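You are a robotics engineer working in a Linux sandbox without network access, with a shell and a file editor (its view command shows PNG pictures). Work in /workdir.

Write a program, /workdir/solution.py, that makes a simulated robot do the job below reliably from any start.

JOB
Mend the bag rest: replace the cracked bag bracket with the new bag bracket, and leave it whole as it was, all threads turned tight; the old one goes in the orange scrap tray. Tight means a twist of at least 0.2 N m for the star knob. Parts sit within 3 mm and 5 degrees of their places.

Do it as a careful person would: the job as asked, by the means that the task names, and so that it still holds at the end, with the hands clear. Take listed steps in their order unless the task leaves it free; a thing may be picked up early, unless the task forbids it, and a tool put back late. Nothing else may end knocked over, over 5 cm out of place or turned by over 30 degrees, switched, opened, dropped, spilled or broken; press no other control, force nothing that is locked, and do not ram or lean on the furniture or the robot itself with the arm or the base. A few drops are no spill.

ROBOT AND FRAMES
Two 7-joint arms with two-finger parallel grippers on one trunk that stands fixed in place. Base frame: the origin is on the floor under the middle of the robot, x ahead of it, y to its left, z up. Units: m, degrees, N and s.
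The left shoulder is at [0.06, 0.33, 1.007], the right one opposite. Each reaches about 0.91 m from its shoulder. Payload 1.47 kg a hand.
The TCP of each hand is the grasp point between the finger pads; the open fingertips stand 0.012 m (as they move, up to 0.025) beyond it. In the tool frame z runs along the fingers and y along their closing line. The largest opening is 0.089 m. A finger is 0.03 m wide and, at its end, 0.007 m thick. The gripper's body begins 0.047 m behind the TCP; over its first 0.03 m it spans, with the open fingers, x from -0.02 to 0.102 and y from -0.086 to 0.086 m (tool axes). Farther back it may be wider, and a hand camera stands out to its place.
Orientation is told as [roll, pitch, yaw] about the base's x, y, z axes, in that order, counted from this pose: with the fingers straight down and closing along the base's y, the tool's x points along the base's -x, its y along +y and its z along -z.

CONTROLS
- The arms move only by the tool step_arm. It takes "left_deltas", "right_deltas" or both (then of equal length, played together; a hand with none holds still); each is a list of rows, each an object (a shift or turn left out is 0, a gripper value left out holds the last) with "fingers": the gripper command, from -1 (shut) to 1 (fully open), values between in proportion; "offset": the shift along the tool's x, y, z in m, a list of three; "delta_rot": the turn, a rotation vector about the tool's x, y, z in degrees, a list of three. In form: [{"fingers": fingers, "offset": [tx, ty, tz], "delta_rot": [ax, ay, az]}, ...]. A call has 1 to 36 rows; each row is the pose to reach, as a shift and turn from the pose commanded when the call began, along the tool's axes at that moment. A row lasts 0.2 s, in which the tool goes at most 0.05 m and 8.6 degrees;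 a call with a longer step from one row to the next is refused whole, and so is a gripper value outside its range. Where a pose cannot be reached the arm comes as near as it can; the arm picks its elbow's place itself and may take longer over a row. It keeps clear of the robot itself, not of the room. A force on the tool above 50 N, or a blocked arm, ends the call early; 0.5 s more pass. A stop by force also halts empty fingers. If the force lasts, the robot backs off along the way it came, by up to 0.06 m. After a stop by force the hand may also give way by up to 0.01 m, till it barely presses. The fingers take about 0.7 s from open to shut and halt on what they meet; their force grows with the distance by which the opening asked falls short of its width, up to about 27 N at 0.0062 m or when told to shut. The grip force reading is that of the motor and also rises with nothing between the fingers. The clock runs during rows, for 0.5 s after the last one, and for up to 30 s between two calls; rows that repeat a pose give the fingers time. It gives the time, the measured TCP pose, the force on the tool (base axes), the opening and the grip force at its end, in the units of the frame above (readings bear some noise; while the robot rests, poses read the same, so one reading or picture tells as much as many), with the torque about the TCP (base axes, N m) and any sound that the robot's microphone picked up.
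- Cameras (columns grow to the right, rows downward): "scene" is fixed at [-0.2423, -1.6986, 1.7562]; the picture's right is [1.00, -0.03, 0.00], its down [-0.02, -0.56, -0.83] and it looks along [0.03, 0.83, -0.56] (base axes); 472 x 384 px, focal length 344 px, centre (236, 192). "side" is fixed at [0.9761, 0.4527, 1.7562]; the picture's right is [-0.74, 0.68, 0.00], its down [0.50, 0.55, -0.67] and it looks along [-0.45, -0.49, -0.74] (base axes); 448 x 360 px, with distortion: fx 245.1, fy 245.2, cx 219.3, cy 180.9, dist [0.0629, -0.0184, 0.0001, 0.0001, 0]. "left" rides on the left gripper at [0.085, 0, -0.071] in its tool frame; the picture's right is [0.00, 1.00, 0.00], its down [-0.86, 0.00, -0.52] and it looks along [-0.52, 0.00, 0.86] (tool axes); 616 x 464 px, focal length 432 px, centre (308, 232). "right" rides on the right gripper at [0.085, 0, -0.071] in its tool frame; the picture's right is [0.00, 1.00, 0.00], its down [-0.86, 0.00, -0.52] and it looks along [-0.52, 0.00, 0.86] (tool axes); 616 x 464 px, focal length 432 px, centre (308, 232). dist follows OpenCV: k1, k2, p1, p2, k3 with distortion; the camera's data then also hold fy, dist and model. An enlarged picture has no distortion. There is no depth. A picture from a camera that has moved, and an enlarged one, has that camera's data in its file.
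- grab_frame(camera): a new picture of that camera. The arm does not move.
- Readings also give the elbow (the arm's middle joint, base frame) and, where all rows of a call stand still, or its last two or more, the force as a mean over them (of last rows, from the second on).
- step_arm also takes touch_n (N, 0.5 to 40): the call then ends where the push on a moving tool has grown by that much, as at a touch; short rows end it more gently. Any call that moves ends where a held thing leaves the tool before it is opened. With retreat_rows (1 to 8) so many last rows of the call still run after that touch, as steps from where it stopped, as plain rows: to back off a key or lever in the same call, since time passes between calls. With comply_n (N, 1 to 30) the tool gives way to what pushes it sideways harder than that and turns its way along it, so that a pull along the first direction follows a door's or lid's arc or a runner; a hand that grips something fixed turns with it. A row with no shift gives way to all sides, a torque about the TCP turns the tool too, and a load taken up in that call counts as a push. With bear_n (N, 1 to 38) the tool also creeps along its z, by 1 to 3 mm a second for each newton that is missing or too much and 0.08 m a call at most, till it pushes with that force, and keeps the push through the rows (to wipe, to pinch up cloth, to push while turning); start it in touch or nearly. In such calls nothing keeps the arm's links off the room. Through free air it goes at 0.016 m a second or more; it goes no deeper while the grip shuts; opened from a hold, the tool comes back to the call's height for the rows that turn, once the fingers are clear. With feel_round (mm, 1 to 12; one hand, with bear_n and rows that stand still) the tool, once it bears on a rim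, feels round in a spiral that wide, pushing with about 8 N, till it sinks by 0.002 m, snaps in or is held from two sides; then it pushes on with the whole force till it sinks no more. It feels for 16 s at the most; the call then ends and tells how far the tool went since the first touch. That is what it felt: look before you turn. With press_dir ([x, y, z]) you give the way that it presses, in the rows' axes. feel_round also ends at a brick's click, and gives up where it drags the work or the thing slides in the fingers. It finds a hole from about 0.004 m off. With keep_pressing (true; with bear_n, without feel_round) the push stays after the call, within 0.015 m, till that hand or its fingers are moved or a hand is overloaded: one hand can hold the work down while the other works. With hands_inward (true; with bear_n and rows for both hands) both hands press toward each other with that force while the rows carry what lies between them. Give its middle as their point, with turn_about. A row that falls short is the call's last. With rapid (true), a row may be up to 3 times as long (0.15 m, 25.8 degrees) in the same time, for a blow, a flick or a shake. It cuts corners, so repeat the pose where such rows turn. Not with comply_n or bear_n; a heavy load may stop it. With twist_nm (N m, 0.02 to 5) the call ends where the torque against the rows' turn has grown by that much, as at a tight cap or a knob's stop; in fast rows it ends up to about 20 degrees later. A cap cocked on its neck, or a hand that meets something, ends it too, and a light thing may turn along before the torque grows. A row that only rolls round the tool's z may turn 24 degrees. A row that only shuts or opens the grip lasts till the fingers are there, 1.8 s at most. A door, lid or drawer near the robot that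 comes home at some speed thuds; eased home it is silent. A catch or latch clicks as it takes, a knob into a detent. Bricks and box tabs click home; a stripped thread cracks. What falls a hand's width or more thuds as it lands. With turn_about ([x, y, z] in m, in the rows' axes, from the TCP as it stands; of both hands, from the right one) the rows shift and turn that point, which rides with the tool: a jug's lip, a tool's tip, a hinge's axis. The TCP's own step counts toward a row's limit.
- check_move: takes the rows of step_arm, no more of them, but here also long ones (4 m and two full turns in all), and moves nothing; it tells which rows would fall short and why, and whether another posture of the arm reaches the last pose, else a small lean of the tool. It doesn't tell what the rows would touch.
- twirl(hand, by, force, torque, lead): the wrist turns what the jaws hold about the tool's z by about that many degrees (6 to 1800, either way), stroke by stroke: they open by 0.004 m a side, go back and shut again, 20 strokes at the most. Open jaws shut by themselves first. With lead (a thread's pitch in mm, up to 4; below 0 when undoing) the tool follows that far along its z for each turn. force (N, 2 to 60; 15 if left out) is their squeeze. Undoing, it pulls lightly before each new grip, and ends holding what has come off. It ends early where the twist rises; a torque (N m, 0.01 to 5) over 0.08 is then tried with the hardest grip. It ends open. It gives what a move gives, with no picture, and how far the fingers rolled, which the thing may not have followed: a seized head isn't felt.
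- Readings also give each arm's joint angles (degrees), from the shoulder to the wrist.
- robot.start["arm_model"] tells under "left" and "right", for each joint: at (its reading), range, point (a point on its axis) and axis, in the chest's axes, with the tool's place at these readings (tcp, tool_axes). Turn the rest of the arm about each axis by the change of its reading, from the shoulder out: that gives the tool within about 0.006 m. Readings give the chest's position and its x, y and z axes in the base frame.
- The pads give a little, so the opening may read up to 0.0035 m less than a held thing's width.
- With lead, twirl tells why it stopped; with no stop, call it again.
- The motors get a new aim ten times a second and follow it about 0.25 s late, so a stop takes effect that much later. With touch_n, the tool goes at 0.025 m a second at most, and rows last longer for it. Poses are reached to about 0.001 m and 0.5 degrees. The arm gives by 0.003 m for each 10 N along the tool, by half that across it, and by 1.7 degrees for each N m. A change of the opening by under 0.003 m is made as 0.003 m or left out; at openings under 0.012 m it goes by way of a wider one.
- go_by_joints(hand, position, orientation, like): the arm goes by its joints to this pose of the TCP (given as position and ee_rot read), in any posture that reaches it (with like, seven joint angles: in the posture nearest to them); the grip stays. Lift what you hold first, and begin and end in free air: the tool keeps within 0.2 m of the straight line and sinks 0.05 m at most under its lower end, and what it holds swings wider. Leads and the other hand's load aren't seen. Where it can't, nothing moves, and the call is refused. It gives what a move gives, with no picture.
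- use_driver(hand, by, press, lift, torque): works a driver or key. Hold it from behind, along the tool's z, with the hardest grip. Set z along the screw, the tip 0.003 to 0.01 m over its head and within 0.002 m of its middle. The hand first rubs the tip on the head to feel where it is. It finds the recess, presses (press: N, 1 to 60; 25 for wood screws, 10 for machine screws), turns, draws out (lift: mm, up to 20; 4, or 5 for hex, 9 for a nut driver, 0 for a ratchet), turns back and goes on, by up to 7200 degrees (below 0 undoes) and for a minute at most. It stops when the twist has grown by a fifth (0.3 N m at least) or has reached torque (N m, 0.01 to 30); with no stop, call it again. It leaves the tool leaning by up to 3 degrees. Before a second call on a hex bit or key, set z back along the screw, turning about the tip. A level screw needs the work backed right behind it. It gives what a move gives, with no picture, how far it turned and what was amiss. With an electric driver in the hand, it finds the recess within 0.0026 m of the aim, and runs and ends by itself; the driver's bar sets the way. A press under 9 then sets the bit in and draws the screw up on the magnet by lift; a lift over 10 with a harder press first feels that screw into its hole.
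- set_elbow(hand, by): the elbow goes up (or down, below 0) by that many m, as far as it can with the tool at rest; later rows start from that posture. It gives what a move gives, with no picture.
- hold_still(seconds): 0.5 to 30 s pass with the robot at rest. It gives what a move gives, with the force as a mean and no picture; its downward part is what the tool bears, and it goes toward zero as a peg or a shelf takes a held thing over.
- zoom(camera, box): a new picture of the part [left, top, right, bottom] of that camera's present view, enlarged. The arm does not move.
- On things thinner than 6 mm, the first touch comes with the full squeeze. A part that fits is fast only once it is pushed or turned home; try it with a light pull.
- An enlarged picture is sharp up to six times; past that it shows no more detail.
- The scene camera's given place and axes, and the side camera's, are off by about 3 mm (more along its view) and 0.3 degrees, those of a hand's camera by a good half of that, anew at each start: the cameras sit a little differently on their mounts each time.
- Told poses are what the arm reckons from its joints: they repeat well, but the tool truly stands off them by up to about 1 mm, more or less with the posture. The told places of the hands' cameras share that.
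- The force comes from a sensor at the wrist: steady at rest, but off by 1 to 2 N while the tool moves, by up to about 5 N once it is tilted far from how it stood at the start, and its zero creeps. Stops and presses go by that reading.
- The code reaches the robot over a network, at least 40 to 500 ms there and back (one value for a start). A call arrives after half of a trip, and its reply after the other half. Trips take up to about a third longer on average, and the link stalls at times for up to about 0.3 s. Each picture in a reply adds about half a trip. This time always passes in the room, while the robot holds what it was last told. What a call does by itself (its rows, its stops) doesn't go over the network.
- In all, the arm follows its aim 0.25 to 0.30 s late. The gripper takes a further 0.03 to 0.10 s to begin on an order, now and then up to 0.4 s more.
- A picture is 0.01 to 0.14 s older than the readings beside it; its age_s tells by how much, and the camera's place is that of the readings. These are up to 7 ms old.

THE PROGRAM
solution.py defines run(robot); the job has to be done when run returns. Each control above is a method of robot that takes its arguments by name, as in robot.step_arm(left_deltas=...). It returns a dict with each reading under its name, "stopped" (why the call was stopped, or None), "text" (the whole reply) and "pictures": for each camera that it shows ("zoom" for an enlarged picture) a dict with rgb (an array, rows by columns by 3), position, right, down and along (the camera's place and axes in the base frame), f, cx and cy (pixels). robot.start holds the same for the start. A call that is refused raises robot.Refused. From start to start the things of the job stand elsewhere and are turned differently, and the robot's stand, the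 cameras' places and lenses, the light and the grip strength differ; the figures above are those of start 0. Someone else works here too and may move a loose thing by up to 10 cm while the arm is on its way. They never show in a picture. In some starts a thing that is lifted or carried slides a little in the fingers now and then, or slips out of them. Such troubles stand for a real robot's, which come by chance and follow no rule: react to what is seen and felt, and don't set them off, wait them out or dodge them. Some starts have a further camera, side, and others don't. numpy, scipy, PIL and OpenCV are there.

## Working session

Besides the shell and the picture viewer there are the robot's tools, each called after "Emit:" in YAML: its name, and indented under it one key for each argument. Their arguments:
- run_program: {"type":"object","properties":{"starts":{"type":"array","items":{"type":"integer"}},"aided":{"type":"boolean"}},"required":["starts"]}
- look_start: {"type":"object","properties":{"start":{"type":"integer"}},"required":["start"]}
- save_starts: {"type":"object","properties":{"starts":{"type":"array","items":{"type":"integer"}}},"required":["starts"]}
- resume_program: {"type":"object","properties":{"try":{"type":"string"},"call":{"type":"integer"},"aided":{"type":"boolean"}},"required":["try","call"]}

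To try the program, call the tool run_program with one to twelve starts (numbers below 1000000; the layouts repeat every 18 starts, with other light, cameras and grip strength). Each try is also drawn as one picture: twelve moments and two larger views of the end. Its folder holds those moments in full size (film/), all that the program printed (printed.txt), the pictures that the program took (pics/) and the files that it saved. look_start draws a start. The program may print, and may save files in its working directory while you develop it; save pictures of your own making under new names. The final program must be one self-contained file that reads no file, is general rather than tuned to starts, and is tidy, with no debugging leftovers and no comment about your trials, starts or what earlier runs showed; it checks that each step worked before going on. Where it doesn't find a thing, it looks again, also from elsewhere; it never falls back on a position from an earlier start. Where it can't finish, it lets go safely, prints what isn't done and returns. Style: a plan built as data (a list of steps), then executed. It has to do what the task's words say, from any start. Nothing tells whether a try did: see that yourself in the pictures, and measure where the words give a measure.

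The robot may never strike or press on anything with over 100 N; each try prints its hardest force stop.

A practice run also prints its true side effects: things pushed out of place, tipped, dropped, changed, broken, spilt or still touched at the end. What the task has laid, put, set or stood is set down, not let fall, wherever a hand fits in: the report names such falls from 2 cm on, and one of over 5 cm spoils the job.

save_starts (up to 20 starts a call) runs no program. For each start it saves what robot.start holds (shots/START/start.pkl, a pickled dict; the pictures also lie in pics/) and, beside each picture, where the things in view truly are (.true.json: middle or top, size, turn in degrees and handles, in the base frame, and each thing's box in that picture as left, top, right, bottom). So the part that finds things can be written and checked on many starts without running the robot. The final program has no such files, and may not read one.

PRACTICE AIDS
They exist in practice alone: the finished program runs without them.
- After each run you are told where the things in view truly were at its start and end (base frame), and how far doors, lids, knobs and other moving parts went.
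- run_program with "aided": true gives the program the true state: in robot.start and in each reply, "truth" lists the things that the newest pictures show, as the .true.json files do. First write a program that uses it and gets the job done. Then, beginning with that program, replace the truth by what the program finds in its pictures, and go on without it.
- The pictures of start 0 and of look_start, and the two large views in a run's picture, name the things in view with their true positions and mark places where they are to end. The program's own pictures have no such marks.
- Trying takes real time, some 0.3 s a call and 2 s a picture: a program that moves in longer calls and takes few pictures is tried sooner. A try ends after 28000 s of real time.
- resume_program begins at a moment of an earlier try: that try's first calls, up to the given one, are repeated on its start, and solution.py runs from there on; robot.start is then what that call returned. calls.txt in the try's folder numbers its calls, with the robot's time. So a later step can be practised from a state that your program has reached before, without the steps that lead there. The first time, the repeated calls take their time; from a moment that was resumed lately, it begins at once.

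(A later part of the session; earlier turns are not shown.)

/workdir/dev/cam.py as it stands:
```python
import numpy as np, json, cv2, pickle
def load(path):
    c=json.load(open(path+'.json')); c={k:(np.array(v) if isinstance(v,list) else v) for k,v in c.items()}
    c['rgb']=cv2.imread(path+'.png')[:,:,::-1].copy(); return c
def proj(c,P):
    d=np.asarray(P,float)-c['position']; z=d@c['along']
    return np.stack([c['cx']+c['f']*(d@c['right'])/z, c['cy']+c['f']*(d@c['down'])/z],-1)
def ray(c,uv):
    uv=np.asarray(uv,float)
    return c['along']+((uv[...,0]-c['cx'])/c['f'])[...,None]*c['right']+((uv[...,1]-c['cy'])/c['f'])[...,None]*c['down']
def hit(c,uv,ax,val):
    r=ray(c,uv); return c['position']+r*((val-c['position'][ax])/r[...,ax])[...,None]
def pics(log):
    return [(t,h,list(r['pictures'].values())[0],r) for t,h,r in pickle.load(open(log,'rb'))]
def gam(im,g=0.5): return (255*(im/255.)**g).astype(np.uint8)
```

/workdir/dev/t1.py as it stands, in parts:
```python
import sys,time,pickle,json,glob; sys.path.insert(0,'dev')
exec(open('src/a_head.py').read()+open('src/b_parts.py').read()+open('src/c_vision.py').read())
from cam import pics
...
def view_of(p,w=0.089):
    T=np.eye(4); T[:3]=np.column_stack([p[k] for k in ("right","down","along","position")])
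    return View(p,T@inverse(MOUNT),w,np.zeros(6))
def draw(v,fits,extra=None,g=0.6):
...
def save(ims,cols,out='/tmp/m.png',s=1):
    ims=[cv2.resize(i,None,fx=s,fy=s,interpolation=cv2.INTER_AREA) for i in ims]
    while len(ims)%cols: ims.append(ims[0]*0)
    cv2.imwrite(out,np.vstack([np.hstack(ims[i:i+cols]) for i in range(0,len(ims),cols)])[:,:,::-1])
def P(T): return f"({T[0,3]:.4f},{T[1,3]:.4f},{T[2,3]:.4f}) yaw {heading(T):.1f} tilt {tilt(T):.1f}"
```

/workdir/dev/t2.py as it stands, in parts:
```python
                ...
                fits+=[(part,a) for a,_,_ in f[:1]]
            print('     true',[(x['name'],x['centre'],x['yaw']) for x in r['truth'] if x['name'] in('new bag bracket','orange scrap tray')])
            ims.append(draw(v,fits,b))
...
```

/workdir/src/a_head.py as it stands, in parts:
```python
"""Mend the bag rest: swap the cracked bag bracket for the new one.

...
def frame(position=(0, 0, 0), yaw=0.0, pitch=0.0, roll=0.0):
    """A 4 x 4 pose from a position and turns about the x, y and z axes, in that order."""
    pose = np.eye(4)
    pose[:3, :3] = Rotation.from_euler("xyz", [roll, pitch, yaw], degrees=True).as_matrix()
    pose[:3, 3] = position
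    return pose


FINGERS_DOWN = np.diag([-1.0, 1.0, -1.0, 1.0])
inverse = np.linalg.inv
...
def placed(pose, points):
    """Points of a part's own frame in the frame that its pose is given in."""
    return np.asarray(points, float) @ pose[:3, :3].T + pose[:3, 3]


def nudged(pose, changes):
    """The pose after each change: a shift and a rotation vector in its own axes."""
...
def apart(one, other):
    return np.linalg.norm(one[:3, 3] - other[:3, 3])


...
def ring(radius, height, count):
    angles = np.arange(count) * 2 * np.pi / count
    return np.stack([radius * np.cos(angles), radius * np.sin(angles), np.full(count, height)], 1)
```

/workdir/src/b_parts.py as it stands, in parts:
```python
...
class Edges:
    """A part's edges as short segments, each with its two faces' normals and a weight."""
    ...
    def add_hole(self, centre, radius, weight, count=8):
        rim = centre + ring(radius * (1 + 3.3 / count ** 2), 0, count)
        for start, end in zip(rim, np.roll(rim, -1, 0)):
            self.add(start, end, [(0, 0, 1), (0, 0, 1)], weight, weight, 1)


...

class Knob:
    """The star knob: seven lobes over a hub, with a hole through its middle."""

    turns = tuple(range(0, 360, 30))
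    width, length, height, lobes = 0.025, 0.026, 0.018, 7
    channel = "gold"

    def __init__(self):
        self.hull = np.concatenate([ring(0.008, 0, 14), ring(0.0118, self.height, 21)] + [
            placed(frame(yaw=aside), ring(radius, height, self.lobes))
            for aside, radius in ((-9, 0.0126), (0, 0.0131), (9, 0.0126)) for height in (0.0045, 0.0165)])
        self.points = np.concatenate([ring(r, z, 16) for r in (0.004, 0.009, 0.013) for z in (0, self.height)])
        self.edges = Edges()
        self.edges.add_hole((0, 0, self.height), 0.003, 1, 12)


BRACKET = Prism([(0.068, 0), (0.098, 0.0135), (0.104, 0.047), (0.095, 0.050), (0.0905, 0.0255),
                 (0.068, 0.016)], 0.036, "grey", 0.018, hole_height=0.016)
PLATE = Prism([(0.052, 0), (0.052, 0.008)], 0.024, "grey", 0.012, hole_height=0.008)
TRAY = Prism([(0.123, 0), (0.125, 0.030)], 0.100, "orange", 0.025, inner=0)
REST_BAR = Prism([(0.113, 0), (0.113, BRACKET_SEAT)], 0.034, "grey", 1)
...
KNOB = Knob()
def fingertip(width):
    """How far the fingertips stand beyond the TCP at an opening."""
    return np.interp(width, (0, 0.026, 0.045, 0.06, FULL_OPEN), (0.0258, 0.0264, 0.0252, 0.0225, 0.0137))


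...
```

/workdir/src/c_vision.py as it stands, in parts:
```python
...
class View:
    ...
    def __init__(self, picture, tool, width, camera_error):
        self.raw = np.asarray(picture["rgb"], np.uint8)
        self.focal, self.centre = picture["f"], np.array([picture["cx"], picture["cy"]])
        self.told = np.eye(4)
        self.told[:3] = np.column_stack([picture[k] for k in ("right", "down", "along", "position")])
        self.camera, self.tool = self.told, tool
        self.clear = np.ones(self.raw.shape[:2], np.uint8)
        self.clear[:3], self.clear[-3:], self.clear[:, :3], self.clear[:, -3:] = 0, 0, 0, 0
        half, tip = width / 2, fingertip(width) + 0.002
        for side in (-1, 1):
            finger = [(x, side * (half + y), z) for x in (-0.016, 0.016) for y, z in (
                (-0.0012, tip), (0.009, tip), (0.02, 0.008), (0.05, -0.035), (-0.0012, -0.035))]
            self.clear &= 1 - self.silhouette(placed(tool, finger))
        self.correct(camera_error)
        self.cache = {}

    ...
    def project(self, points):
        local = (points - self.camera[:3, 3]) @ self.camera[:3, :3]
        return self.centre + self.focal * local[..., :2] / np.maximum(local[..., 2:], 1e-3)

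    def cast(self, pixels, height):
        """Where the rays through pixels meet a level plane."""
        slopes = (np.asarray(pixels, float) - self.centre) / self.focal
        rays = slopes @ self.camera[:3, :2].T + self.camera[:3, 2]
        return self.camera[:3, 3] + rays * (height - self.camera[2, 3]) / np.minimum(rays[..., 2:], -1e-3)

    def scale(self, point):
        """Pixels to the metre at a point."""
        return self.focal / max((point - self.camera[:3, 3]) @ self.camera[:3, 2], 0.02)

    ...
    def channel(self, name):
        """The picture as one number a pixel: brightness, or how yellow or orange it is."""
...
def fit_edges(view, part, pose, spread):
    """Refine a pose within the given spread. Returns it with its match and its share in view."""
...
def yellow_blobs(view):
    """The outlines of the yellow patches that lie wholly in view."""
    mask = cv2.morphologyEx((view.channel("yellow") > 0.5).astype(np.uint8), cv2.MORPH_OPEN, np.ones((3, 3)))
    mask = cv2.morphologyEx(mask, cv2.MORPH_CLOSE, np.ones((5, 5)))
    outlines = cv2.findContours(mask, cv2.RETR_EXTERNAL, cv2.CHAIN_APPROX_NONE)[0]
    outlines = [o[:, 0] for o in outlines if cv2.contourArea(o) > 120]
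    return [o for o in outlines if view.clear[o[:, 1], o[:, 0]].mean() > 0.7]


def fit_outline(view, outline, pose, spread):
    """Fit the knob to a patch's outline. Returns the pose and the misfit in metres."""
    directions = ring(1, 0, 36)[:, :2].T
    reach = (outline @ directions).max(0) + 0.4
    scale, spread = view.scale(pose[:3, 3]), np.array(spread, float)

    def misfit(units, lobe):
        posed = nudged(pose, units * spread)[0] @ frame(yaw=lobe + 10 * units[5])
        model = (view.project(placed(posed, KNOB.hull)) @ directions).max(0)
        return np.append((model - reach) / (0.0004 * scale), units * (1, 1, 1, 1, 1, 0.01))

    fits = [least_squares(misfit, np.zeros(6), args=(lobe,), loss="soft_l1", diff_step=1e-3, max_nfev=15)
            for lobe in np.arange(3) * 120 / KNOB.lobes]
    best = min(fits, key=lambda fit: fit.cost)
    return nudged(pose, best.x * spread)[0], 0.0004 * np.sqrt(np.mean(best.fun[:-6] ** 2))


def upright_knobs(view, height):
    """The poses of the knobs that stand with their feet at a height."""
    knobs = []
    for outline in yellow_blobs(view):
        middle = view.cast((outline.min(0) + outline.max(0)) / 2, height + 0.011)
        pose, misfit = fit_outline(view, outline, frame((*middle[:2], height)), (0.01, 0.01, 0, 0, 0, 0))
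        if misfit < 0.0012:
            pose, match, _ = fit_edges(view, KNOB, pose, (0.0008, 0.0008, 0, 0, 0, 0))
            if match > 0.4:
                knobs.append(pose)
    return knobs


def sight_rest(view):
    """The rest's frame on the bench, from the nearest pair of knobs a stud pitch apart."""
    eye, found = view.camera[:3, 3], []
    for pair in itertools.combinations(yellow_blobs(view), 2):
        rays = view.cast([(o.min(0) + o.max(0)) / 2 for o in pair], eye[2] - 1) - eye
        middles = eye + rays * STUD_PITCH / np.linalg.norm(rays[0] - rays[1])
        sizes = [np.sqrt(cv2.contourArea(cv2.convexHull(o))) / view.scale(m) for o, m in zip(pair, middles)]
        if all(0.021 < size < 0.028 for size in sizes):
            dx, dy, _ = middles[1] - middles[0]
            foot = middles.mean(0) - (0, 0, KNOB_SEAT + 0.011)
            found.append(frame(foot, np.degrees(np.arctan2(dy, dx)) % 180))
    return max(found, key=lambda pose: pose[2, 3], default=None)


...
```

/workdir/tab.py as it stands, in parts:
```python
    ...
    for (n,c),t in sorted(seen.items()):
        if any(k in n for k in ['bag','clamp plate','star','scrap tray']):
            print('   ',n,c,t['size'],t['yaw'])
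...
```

View /tmp/m.png

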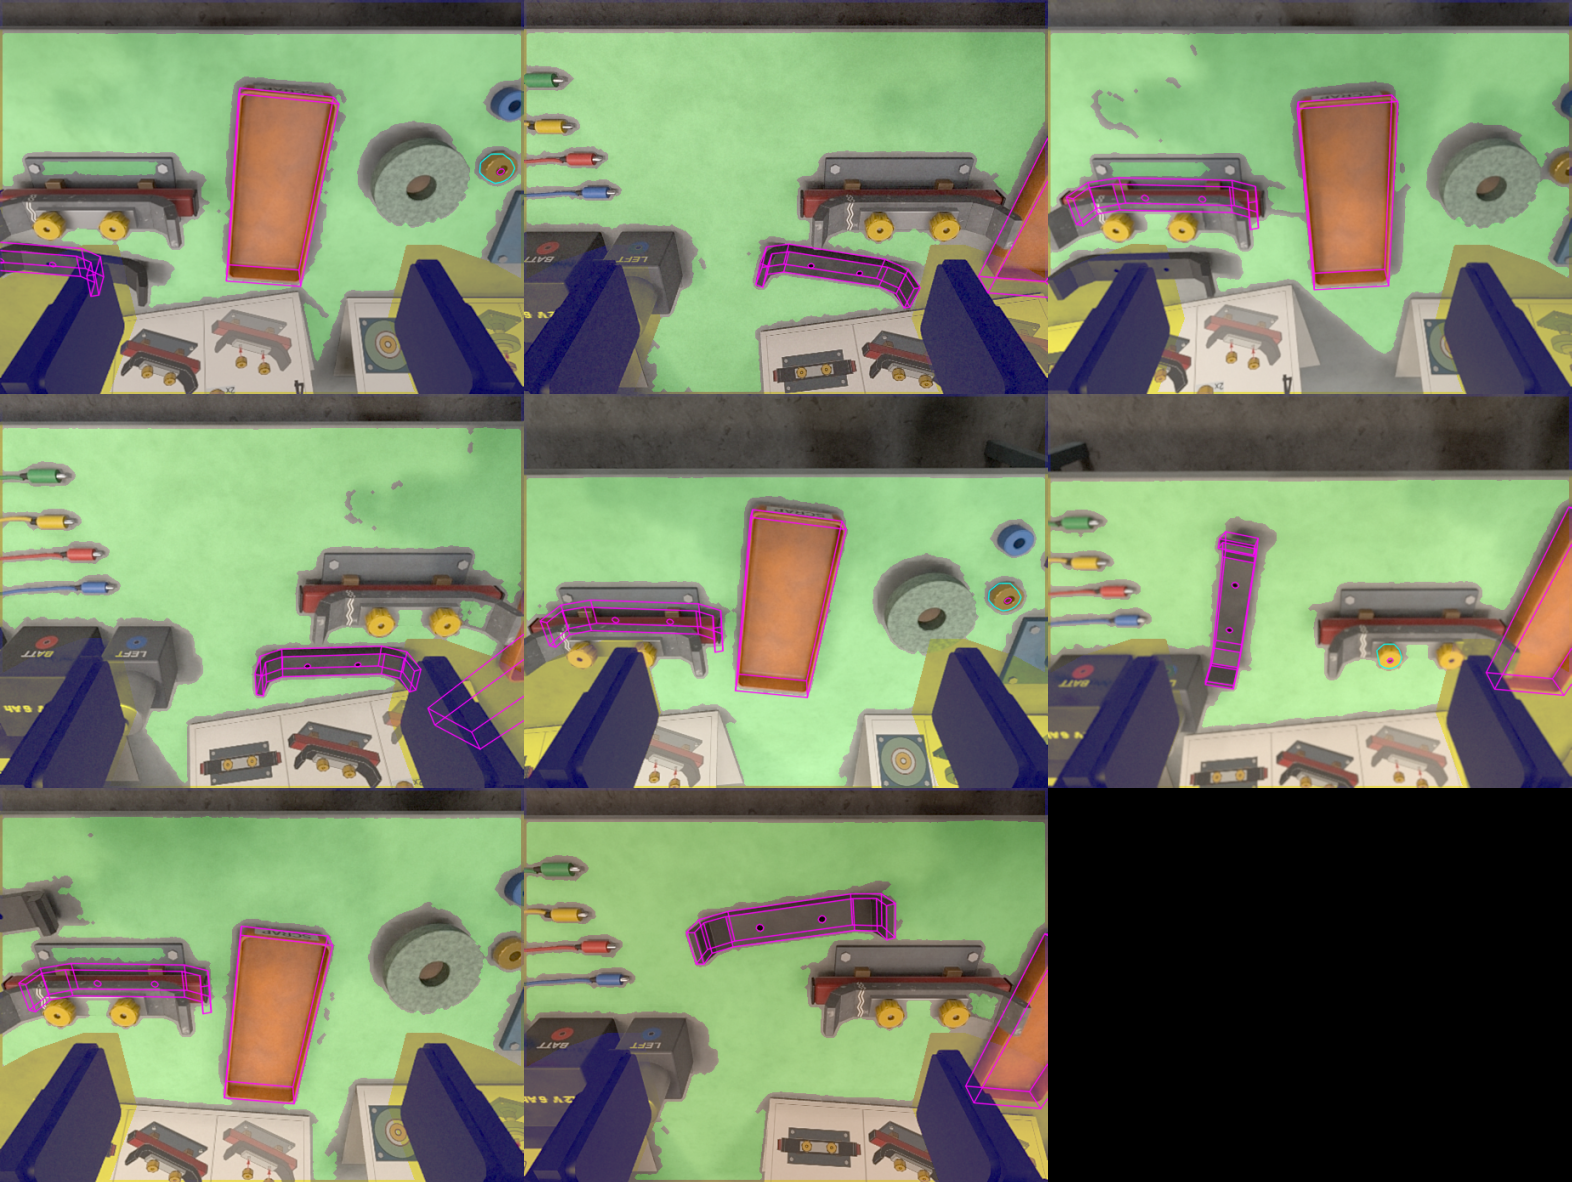

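```bash
cd /workdir; python - <<'E'
import re
s=open('src/c_vision.py').read()
s=s.replace("""        half, tip = width / 2, fingertip(width) + 0.002
        for side in (-1, 1):
            finger = [(x, side * (half + y), z) for x in (-0.016, 0.016) for y, z in (
                (-0.0012, tip), (0.009, tip), (0.02, 0.008), (0.05, -0.035), (-0.0012, -0.035))]""",
"""        for side in (-1, 1):
            finger = [(x, side * (width / 2 + y), fingertip(width) - back) for x in (-0.0155, 0.0155)
                      for y, back in ((-0.001, 0), (0.009, 0), (0.016, 0.017), (0.03, 0.05), (-0.001, 0.06))]""")
open('src/c_vision.py','w').write(s)
s=open('src/b_parts.py').read()
s=s.replace('"orange", 0.025, inner=0)','"orange", 0.025, inner=1)')
open('src/b_parts.py','w').write(s)
E
cat > dev/t3.py <<'E'
exec(open('dev/t1.py').read())
ims=[]
for s in (15,14):
    for tag,h,p,r in pics(f'runs/005_start{s}/log.pkl')[1:]:
        v=view_of(p); fits=[]
        for o in yellow_blobs(v):
            middle = v.cast((o.min(0) + o.max(0)) / 2, 0.806 + 0.011)
            t=time.time()
            pose, misfit = fit_outline(v, o, frame((*middle[:2], 0.806)), (0.01, 0.01, 0, 0, 0, 0))
            p2,m,sh=fit_edges(v,KNOB,pose,(0.0008, 0.0008, 0, 0, 0, 0))
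            print(s,tag,np.round(middle,4),P(pose),round(misfit*1e3,2),P(p2)[:16],round(m,2),round(sh,2),round(time.time()-t,2))
            fits.append((KNOB,p2))
        if tag in('cal0','cal90','cal180'): ims.append(draw(v,fits,v.channel('yellow')>0.5))
save(ims,3,s=0.85)
E
python dev/t3.py
```

```text
15 survey [0.9512 0.0923 0.817 ] (0.9594,0.0936,0.8060) yaw 0.0 tilt 0.0 5.95 (0.9574,0.0939,0 0.5 1.0 0.03
15 survey [0.9341 0.0512 0.817 ] (0.9433,0.0525,0.8060) yaw 0.0 tilt 0.0 6.52 (0.9401,0.0525,0 0.49 1.0 0.03
15 survey [0.68   0.0596 0.817 ] (0.6796,0.0589,0.8060) yaw 0.0 tilt 0.0 1.55 (0.6796,0.0582,0 0.8 1.0 0.02
15 survey [ 0.68   -0.0096  0.817 ] (0.6797,-0.0100,0.8060) yaw 0.0 tilt 0.0 1.47 (0.6796,-0.0105, 0.82 1.0 0.02
15 survey [ 0.5697 -0.3229  0.817 ] (0.5690,-0.3217,0.8060) yaw 0.0 tilt 0.0 3.74 (0.5682,-0.3234, 0.37 1.0 0.02
15 cal0 [ 0.6802 -0.0118  0.817 ] (0.6793,-0.0110,0.8060) yaw 0.0 tilt 0.0 1.57 (0.6797,-0.0109, 0.84 1.0 0.03
15 cal0 [0.6797 0.0578 0.817 ] (0.6791,0.0569,0.8060) yaw 0.0 tilt 0.0 1.48 (0.6796,0.0569,0 0.84 1.0 0.03
15 cal90 [0.6818 0.0566 0.817 ] (0.6806,0.0565,0.8060) yaw 0.0 tilt 0.0 1.52 (0.6808,0.0572,0 0.83 1.0 0.03
15 cal90 [ 0.6819 -0.0105  0.817 ] (0.6811,-0.0108,0.8060) yaw 0.0 tilt 0.0 1.67 (0.6806,-0.0104, 0.84 1.0 0.03
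15 cal180 [ 0.6805 -0.0095  0.817 ] (0.6803,-0.0092,0.8060) yaw 0.0 tilt 0.0 1.64 (0.6798,-0.0089, 0.87 1.0 0.03
15 cal180 [0.6805 0.0591 0.817 ] (0.6805,0.0590,0.8060) yaw 0.0 tilt 0.0 1.65 (0.6799,0.0586,0 0.86 1.0 0.02
15 cal270 [ 0.6797 -0.0092  0.817 ] (0.6789,-0.0083,0.8060) yaw 0.0 tilt 0.0 1.65 (0.6787,-0.0094, 0.86 1.0 0.03
15 cal270 [0.6801 0.0583 0.817 ] (0.6795,0.0583,0.8060) yaw 0.0 tilt 0.0 1.49 (0.6788,0.0579,0 0.83 1.0 0.03
14 survey [ 0.9435 -0.109   0.817 ] (0.9532,-0.1079,0.8060) yaw 0.0 tilt 0.0 7.02 (0.9492,-0.1077, 0.52 1.0 0.03
14 survey [ 0.6812 -0.0936  0.817 ] (0.6808,-0.0942,0.8060) yaw 0.0 tilt 0.0 1.37 (0.6806,-0.0949, 0.77 1.0 0.03
14 survey [ 0.6806 -0.1614  0.817 ] (0.6807,-0.1618,0.8060) yaw 0.0 tilt 0.0 1.39 (0.6805,-0.1622, 0.8 1.0 0.03
14 survey [ 0.5715 -0.4788  0.817 ] (0.5700,-0.4767,0.8060) yaw 0.0 tilt 0.0 6.99 (0.5714,-0.4744, 0.38 1.0 0.03
14 cal0 [ 0.6813 -0.0926  0.817 ] (0.6805,-0.0935,0.8060) yaw 0.0 tilt 0.0 1.38 (0.6810,-0.0934, 0.84 1.0 0.03
14 cal0 [ 0.6809 -0.1614  0.817 ] (0.6804,-0.1604,0.8060) yaw 0.0 tilt 0.0 1.41 (0.6809,-0.1604, 0.83 1.0 0.02
14 cal90 [ 0.6801 -0.1602  0.817 ] (0.6793,-0.1593,0.8060) yaw 0.0 tilt 0.0 1.56 (0.6793,-0.1602, 0.87 1.0 0.03
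14 cal90 [ 0.6806 -0.093   0.817 ] (0.6799,-0.0929,0.8060) yaw 0.0 tilt 0.0 1.46 (0.6795,-0.0934, 0.84 1.0 0.03
14 cal180 [ 0.68   -0.0913  0.817 ] (0.6799,-0.0914,0.8060) yaw 0.0 tilt 0.0 1.47 (0.6795,-0.0917, 0.86 1.0 0.04
14 cal180 [ 0.6799 -0.1592  0.817 ] (0.6799,-0.1590,0.8060) yaw 0.0 tilt 0.0 1.56 (0.6792,-0.1587, 0.86 1.0 0.03
14 cal270 [ 0.6822 -0.0924  0.817 ] (0.6812,-0.0926,0.8060) yaw 0.0 tilt 0.0 1.41 (0.6813,-0.0919, 0.86 1.0 0.03
14 cal270 [ 0.6819 -0.1589  0.817 ] (0.6813,-0.1590,0.8060) yaw 0.0 tilt 0.0 1.33 (0.6811,-0.1585, 0.81 1.0 0.03
```

View /tmp/m.png

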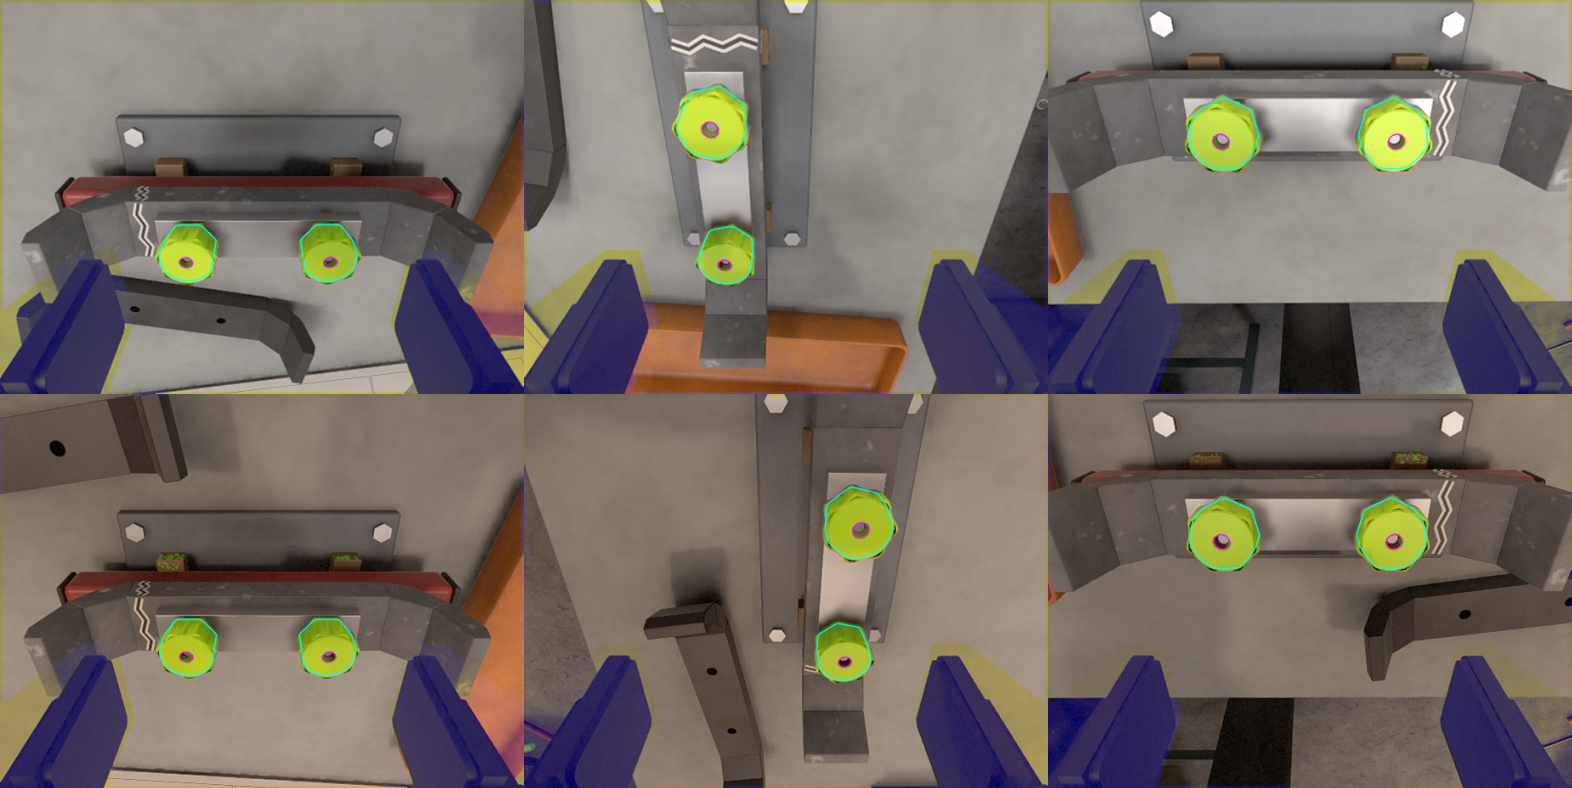

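```bash
cd /workdir; cat > dev/t4.py <<'E'
exec(open('dev/t1.py').read())
data=[]
for s in (15,14,17,1):
    for tag,h,p,r in pics(f'runs/005_start{s}/log.pkl')[2:]:
        v=view_of(p)
        for o in yellow_blobs(v):
            middle = v.cast((o.min(0) + o.max(0)) / 2, 0.817)
            p2,m,sh=fit_edges(v,KNOB,frame((*middle[:2], 0.806)),(0.001, 0.001, 0, 0, 0, 0))
            if m>0.7: data.append((v,o,p2))
D=ring(1,0,36)[:,:2].T
def hull(q):
    r,r2,z0,z1,rt=q
    return np.concatenate([ring(0.008,0,14),ring(rt,0.018,21)]+[placed(frame(yaw=a),ring(rr,z,7)) for a,rr in((-9,r2),(0,r),(9,r2)) for z in(z0,z1)])
def res(q):
    H=hull(q/1e3); out=[]
    for v,o,p in data:
        reach=(o@D).max(0)+0.4
        rs=[((v.project(placed(p@frame(yaw=a),H))@D).max(0)-reach)/v.scale(p[:3,3]) for a in np.arange(0,51.4,3)]
        out.append(min(rs,key=lambda x:(x**2).sum()))
    return np.concatenate(out)*1e3
q=np.array([13.1,12.6,4.5,16.5,11.8]); r=res(q); print(len(data),r.mean(),r.std())
f=least_squares(res,q,diff_step=1e-3,loss='soft_l1',f_scale=0.3,max_nfev=12); print(f.x,f.fun.mean(),f.fun.std())
v,o,p=data[4]; print(o.min(0),o.max(0),v.scale(p[:3,3]),res(f.x)[144:180].round(1))
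E
python dev/t4.py
```

```text
32 -1.5638826272241357 0.5215476447752173
[14.58877016 10.94199602  4.63712209 17.51112753 12.63405421] -0.016294463065882375 0.48215617861340204
[363 112] [451 201] 2750.25012340179 [-0.4 -0.3 -0.2 -0.2 -0.1 -0.   0.3  0.4  0.2  0.   0.3  0.2  0.1  0.1
 -0.4 -0.6 -0.4  0.3  0.7  0.8  0.1  0.3  0.4  0.4  0.5  0.2  0.3  0.4
  0.3  0.2  0.5  0.4 -0.3 -0.3 -0.4 -0.6]
```

```bash
cd /workdir; cat >> dev/t4.py <<'E'
print('--')
for tag,h,p,r in pics('runs/006_start6/log.pkl'):
    if tag in('knob parked',):
        v=view_of(p,0.05)
        for o in yellow_blobs(v):
            middle = v.cast((o.min(0) + o.max(0)) / 2, 0.751)
            p2,m,sh=fit_edges(v,KNOB,frame((*middle[:2], 0.74)),(0.001, 0.001, 0, 0, 0, 0))
            if m>0.7: data.append((v,o,p2))
def hull(q):
    r0,z0,r1,z1,rt,rb,zb,dr,_=q
    return np.concatenate([ring(0.008,0,14),ring(rt,0.018,21),ring(rb,zb,21)]+[placed(frame(yaw=a),ring(rr-d,z,7)) for a,d in((-6,dr),(0,0),(6,dr)) for rr,z in((r0,z0),(r1,z1))])
def res(q):
    H=hull(q/1e3); out=[]
    for v,o,p in data:
        reach=(o@D).max(0)-q[-1]
        rs=[((v.project(placed(p@frame(yaw=a),H))@D).max(0)-reach)/v.scale(p[:3,3]) for a in np.arange(0,51.4,2)]
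        out.append(min(rs,key=lambda x:(x**2).sum()))
    return np.concatenate(out)*1e3
q=np.array([14,5.5,14,16.5,12.3,12.3,4,.4,0.5])
f=least_squares(res,q,diff_step=1e-3,loss='soft_l1',f_scale=0.3,max_nfev=15); print(f.x.round(2),f.fun.mean(),f.fun.std(),f.fun.reshape(-1,36).std(1).round(2))
L=pics('runs/006_start6/log.pkl'); L2=pics('runs/007_start6/log.pkl')
a=cv2.resize(L[3][2]['rgb'][170:300,440:590],None,fx=4,fy=4,interpolation=cv2.INTER_CUBIC)
v=data[5][0]; o=data[5][1]; c=o.mean(0).astype(int); b=cv2.resize(v.raw[c[1]-65:c[1]+65,c[0]-75:c[0]+75],None,fx=4,fy=4,interpolation=cv2.INTER_CUBIC)
save([a,b],2)
E
python dev/t4.py | tail -5
```

```text
  0.3  0.2  0.5  0.4 -0.3 -0.3 -0.4 -0.6]
--
[14.09  4.18 14.86 16.67 13.38 11.   -0.44  0.3  -0.27] -0.020975044081392058 0.3969640658202038 [0.27 0.21 0.25 0.18 0.21 0.2  0.32 0.23 0.24 0.24 0.31 0.24 0.31 0.32
 0.21 0.44 0.2  0.26 0.47 0.23 0.28 0.3  0.25 0.29 0.26 0.25 0.3  0.31
 0.23 0.28 0.3  0.25 0.21 0.31 0.14]
```

View /tmp/m.png

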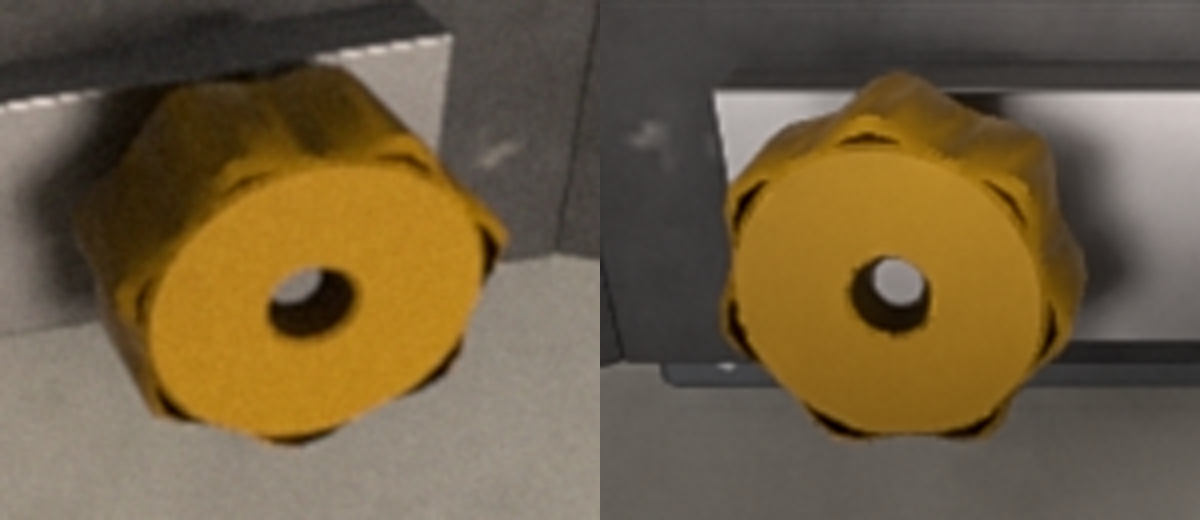

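```bash
cd /workdir; python - <<'E'
s=open('src/b_parts.py').read()
a=s.index('class Knob:'); b=s.index('BRACKET = Prism')
s=s[:a]+'''class Knob:
    """The star knob: a round body with seven ribs and a hole through its middle."""

    turns = tuple(range(0, 360, 30))
    width, length, height, ribs = 0.026, 0.026, 0.018, 7
    channel = "gold"

    def __init__(self):
        self.hull = np.concatenate([ring(0.0115, 0, 21), ring(0.0132, self.height, 21)] + [
            placed(frame(yaw=aside), ring(radius - 0.00005 * abs(aside), height, self.ribs))
            for aside in (-6, 0, 6) for radius, height in ((0.0141, 0.004), (0.0147, 0.0167))])
        self.points = np.concatenate([ring(r, z, 16) for r in (0.004, 0.009, 0.014) for z in (0, self.height)])
        self.edges = Edges()
        self.edges.add_hole((0, 0, self.height), 0.003, 1, 12)


'''+s[b:]
open('src/b_parts.py','w').write(s)
s=open('src/c_vision.py').read()
a=s.index('def fit_outline'); b=s.index('def upright_knobs')
s=s[:a]+'''def fit_outline(view, outline, pose, spread, gap=1.0):
    """Fit the knob, seen through a gap between the fingers, to a patch's outline.

    Returns the pose and the misfit in metres.
    """
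    directions = ring(1, 0, 36)[:, :2].T
    reach = (outline @ directions).max(0) + 0.3
    scale, spread, to_tool = view.scale(pose[:3, 3]), np.array(spread, float), inverse(view.tool)

    def misfit(units, rib):
        points = placed(to_tool @ nudged(pose, units * spread)[0] @ frame(yaw=rib + 10 * units[5]), KNOB.hull)
        points[:, 1] = np.clip(points[:, 1], -gap / 2, gap / 2)
        model = (view.project(placed(view.tool, points)) @ directions).max(0)
        return np.append((model - reach) / (0.0004 * scale), units * (1, 1, 1, 1, 1, 0.01))

    fits = [least_squares(misfit, np.zeros(6), args=(rib,), loss="soft_l1", max_nfev=15)
            for rib in np.arange(3) * 120 / KNOB.ribs]
    best = min(fits, key=lambda fit: fit.cost)
    return nudged(pose, best.x * spread)[0], 0.0004 * np.sqrt(np.mean(best.fun[:-6] ** 2))


'''+s[b:]
s=s.replace("0.021 < size < 0.028","0.022 < size < 0.032")
open('src/c_vision.py','w').write(s)
E
python dev/t3.py | awk '{print $1,$2,$(NF-4),$(NF-2)}' | tr '\n' ';'
cat > dev/t5.py <<'E'
exec(open('dev/t1.py').read())
ims=[]; rnd=np.random.default_rng(1)
def tr(r,n): return [frame(np.subtract(x['centre'],(0,0,x['size'][2]/2)),x['yaw']) for x in r['truth'] if x['name']==n]
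print()
for run,tags in (('006',('knob held',)),('008',('knob held','knob down')),('009',('knob held','knob down','knob felt'))):
  for tag,h,p,r in pics(f'runs/{run}_start6/log.pkl'):
    if tag in tags:
        v=view_of(p,0.0252); nom=v.tool@frame((0,0,0.031))@FINGERS_DOWN
        T=min(tr(r,'star knob'),key=lambda t:apart(t,nom))
        o=min(yellow_blobs(v),key=lambda o:np.linalg.norm(o.mean(0)-v.project(nom[:3,3])))
        p1,mis=fit_outline(v,o,nom,(0.005,0.001,0.004,0,8,0),0.0255)
        p2,m,_=fit_edges(v,KNOB,p1,(0.001,0.0005,0,0,0,0))
        print(tag,'true',np.round(T[:3,3],4),'fit',P(p1),round(mis*1e3,2),P(p2)[:22],round(m,2))
        if len(ims)<2: ims.append(draw(v,[(KNOB,p2)],v.channel('yellow')>0.5))
W={'plate on':(.046,'clamp plate',0),'plate gripped':(.024,'clamp plate',1),'plate held':(.024,'clamp plate',1),'plate parked':(.046,'clamp plate',0),'old on':(.06,'cracked bag bracket',0),'old held':(.036,'cracked bag bracket',1),'old in tray':(.046,'cracked bag bracket',0),'new on table':(.089,'new bag bracket',0),'new held low':(.036,'new bag bracket',1),'studs beside':(.036,'new bag bracket',1),'new held':(.036,'new bag bracket',1),'new on':(.05,'new bag bracket',0)}
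for run in ('007','009'):
  for tag,h,p,r in pics(f'runs/{run}_start6/log.pkl'):
    if tag in W:
        w,n,held=W[tag]; v=view_of(p,w); part=PLATE if 'plate' in n else BRACKET
        if not tr(r,n): continue
        T=tr(r,n)[0]; sp=np.array((0.006,0.0007,0.004,0,4,0.3) if held else (0.005,0.005,0,0,0,4))
        out=[]; t=time.time()
        for k in range(6):
            q,m,sh=fit_edges(v,part,nudged(T,sp*rnd.uniform(-1.5,1.5,6)*(k>0))[0],sp)
            d=inverse(T)@q; out.append(np.r_[d[:3,3]*1e3,Rotation.from_matrix(d[:3,:3]).as_rotvec(degrees=True)[1:],m,sh])
        out=np.array(out); print(f'{tag:14}',out[0].round(2),'maxdev',abs(out-out[0]).max(0).round(1)[:5],round(out[:,5].min(),2),round((time.time()-t)/6,2))
        if run=='007' and tag not in('plate gripped','studs beside','old held','new held low'): ims.append(draw(v,[(part,q)]))
save(ims,3,s=0.8)
E
python dev/t5.py
```

```text
15 survey 8.09 0.5;15 survey 8.62 0.37;15 survey 0.29 0.8;15 survey 0.3 0.82;15 survey 4.35 0.39;15 cal0 0.22 0.84;15 cal0 0.22 0.84;15 cal90 0.18 0.83;15 cal90 0.2 0.84;15 cal180 0.22 0.87;15 cal180 0.22 0.86;15 cal270 0.28 0.86;15 cal270 0.26 0.83;14 survey 9.14 0.27;14 survey 0.37 0.77;14 survey 0.3 0.8;14 survey 6.23 0.38;14 cal0 0.27 0.84;14 cal0 0.26 0.83;14 cal90 0.27 0.87;14 cal90 0.28 0.84;14 cal180 0.35 0.86;14 cal180 0.28 0.86;14 cal270 0.21 0.86;14 cal270 0.41 0.81;
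knob held true [ 0.68  -0.059  0.834] fit (0.6381,-0.0255,0.8778) yaw -10.3 tilt 38.6 25.75 (0.6381,-0.0262,0.8779 0.43Traceback (most recent call last):
  File "/workdir/dev/t5.py", line 10, in <module>
    o=min(yellow_blobs(v),key=lambda o:np.linalg.norm(o.mean(0)-v.project(nom[:3,3])))
ValueError: min() iterable argument is empty
```

View /tmp/m.png

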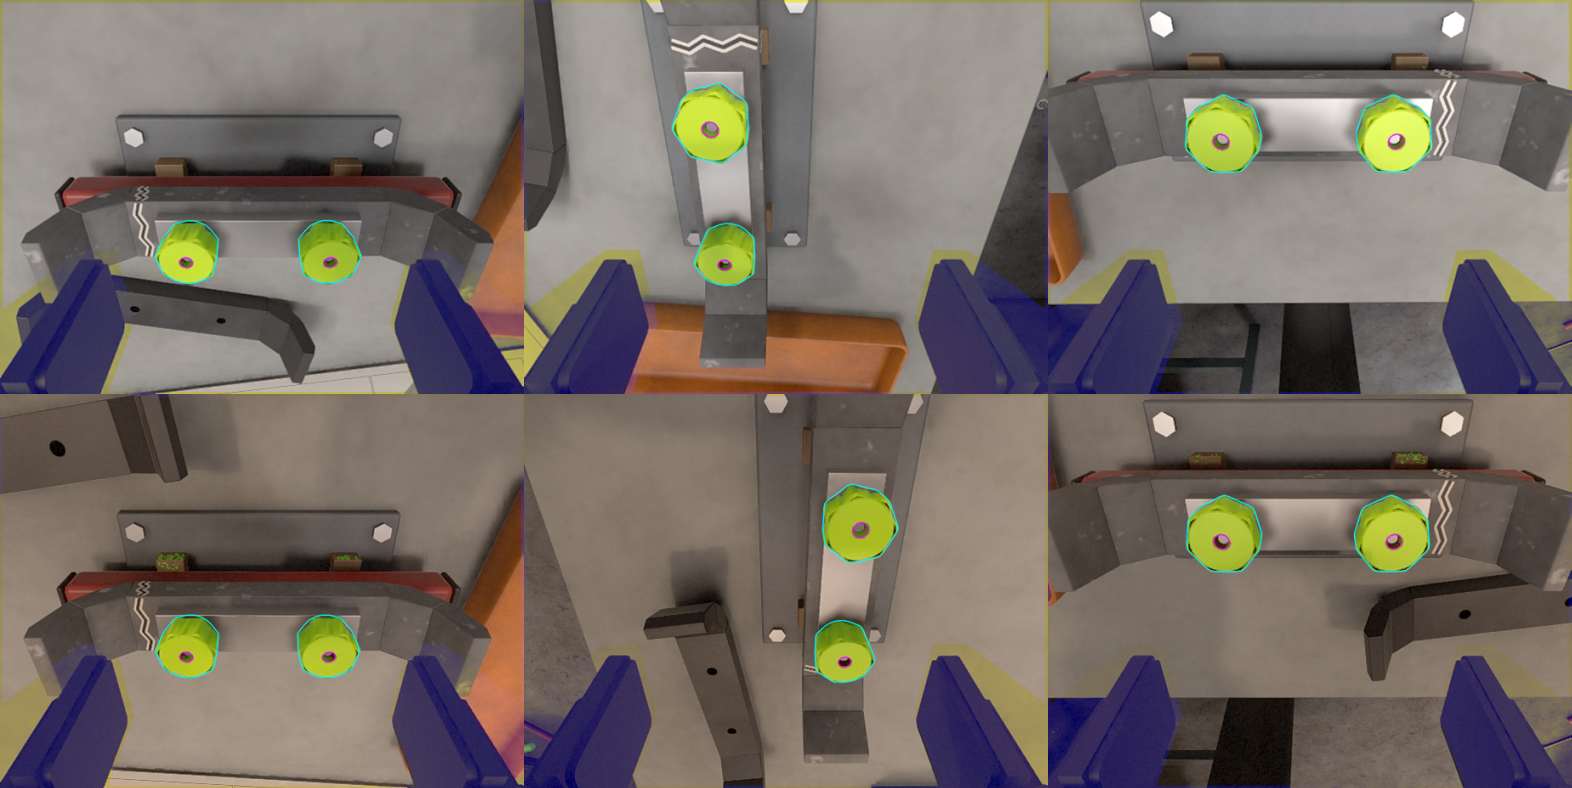

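```bash
cd /workdir; python - <<'E'
s=open('src/c_vision.py').read()
s=s.replace('''    outlines = [o[:, 0] for o in outlines if cv2.contourArea(o) > 120]
    return [o for o in outlines if view.clear[o[:, 1], o[:, 0]].mean() > 0.7]
''','''    return [outline[:, 0] for outline in outlines if cv2.contourArea(outline) > 120]
''').replace("The outlines of the yellow patches that lie wholly in view.","The outlines of the yellow patches.")
open('src/c_vision.py','w').write(s)
E
python dev/t5.py
```

```text
knob held true [ 0.68  -0.059  0.834] fit (0.6835,-0.0605,0.8320) yaw -10.2 tilt 3.7 0.8 (0.6840,-0.0604,0.8320 0.71
knob held true [0.679 0.009 0.833] fit (0.6819,0.0076,0.8323) yaw -9.7 tilt 2.3 0.97 (0.6829,0.0082,0.8323) 0.7
knob held true [0.681 0.009 0.829] fit (0.6786,0.0091,0.8323) yaw -9.8 tilt 4.4 0.88 (0.6803,0.0085,0.8324) 0.78
knob down true [0.684 0.009 0.828] fit (0.6836,0.0083,0.8304) yaw -9.9 tilt 15.2 1.04 (0.6872,0.0077,0.8314) 0.72
knob down true [0.683 0.009 0.828] fit (0.6800,0.0086,0.8317) yaw -9.9 tilt 5.1 1.06 (0.6824,0.0079,0.8319) 0.79
knob down true [0.682 0.01  0.828] fit (0.6813,0.0091,0.8297) yaw -10.1 tilt 5.7 0.96 (0.6834,0.0086,0.8299) 0.79
knob down true [0.681 0.01  0.828] fit (0.6813,0.0093,0.8285) yaw -10.0 tilt 4.1 0.89 (0.6838,0.0089,0.8286) 0.73
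knob down true [0.68  0.009 0.828] fit (0.6784,0.0087,0.8307) yaw -10.1 tilt 3.9 1.42 (0.6810,0.0077,0.8309) 0.75
knob held true [0.681 0.009 0.829] fit (0.6847,0.0068,0.8273) yaw -10.0 tilt 3.9 0.74 (0.6857,0.0071,0.8274) 0.74
knob down true [0.681 0.009 0.819] fit (0.6847,0.0069,0.8163) yaw -9.9 tilt 8.2 0.82 (0.6868,0.0071,0.8166) 0.75
knob down true [0.68  0.011 0.82 ] fit (0.6828,0.0094,0.8185) yaw -10.0 tilt 4.1 0.85 (0.6840,0.0093,0.8186) 0.75
knob down true [0.68  0.009 0.818] fit (0.6826,0.0077,0.8171) yaw -10.0 tilt 3.3 0.89 (0.6836,0.0077,0.8171) 0.73
knob down true [0.68  0.009 0.812] fit (0.6831,0.0073,0.8105) yaw -9.9 tilt 8.7 0.64 (0.6853,0.0072,0.8109) 0.76
knob felt true [0.68  0.009 0.812] fit (0.6829,0.0070,0.8111) yaw -9.9 tilt 7.9 0.76 (0.6848,0.0070,0.8114) 0.75
plate on       [ 0.08 -0.43  0.    0.   -0.08  0.59  1.  ] maxdev [0. 0. 0. 0. 0.] 0.59 0.06
plate gripped  [ 3.6  -0.39 -1.48  1.44 -0.23  0.49  0.78] maxdev [2.4 0.3 3.7 3.8 0.2] 0.49 0.06
plate held     [ 6.4  -0.04 -7.37 -4.35 -0.44  0.62  0.8 ] maxdev [5.8 0.3 6.1 3.4 0.4] 0.62 0.06
plate parked   [ 0.46 -0.4   0.    0.   -0.1   0.62  1.  ] maxdev [0. 0. 0. 0. 0.] 0.62 0.05
old on         [ 0.83 -0.21  0.    0.    0.21  0.33  0.67] maxdev [1.3 0.1 0.  0.  0. ] 0.31 0.07
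old held       [ 1.48 -0.54  0.53 -0.79 -0.15  0.69  0.45] maxdev [4.9 0.1 4.8 3.1 0.4] 0.66 0.09
old in tray    [ 1.62 -1.21  0.    0.    0.57  0.52  0.81] maxdev [0. 0. 0. 0. 0.] 0.52 0.07
new on table   [-0.24 -0.77  0.    0.   -0.61  0.69  0.8 ] maxdev [0. 0. 0. 0. 0.] 0.69 0.07
new held low   [-0.   -0.84 -0.11 -0.69 -0.21  0.78  0.45] maxdev [0.  0.1 0.1 0.  0.1] 0.78 0.08
studs beside   [ 0.74 -0.39 -0.48 -0.38 -0.12  0.75  0.45] maxdev [3.3 0.5 3.1 1.8 0.4] 0.69 0.08
new held       [ 1.16 -0.29 -0.64 -0.64  0.27  0.78  0.45] maxdev [0.  0.1 0.1 0.1 0.1] 0.78 0.08
new on         [-6.12 -0.59  0.    0.    0.25  0.42  0.67] maxdev [0. 0. 0. 0. 0.] 0.42 0.07
plate held     [ 2.52  0.21 -2.67 -2.54 -0.41  0.71  0.8 ] maxdev [3.3 0.1 3.2 1.3 0.1] 0.68 0.05
plate held     [ 2.62 -0.15 -0.88  0.95 -0.01  0.6   0.79] maxdev [0.3 0.1 0.6 0.5 0.1] 0.6 0.06
plate on       [ 1.41  0.1   0.    0.   -0.1   0.65  1.  ] maxdev [1.2 0.1 0.  0.  0.1] 0.65 0.05
```

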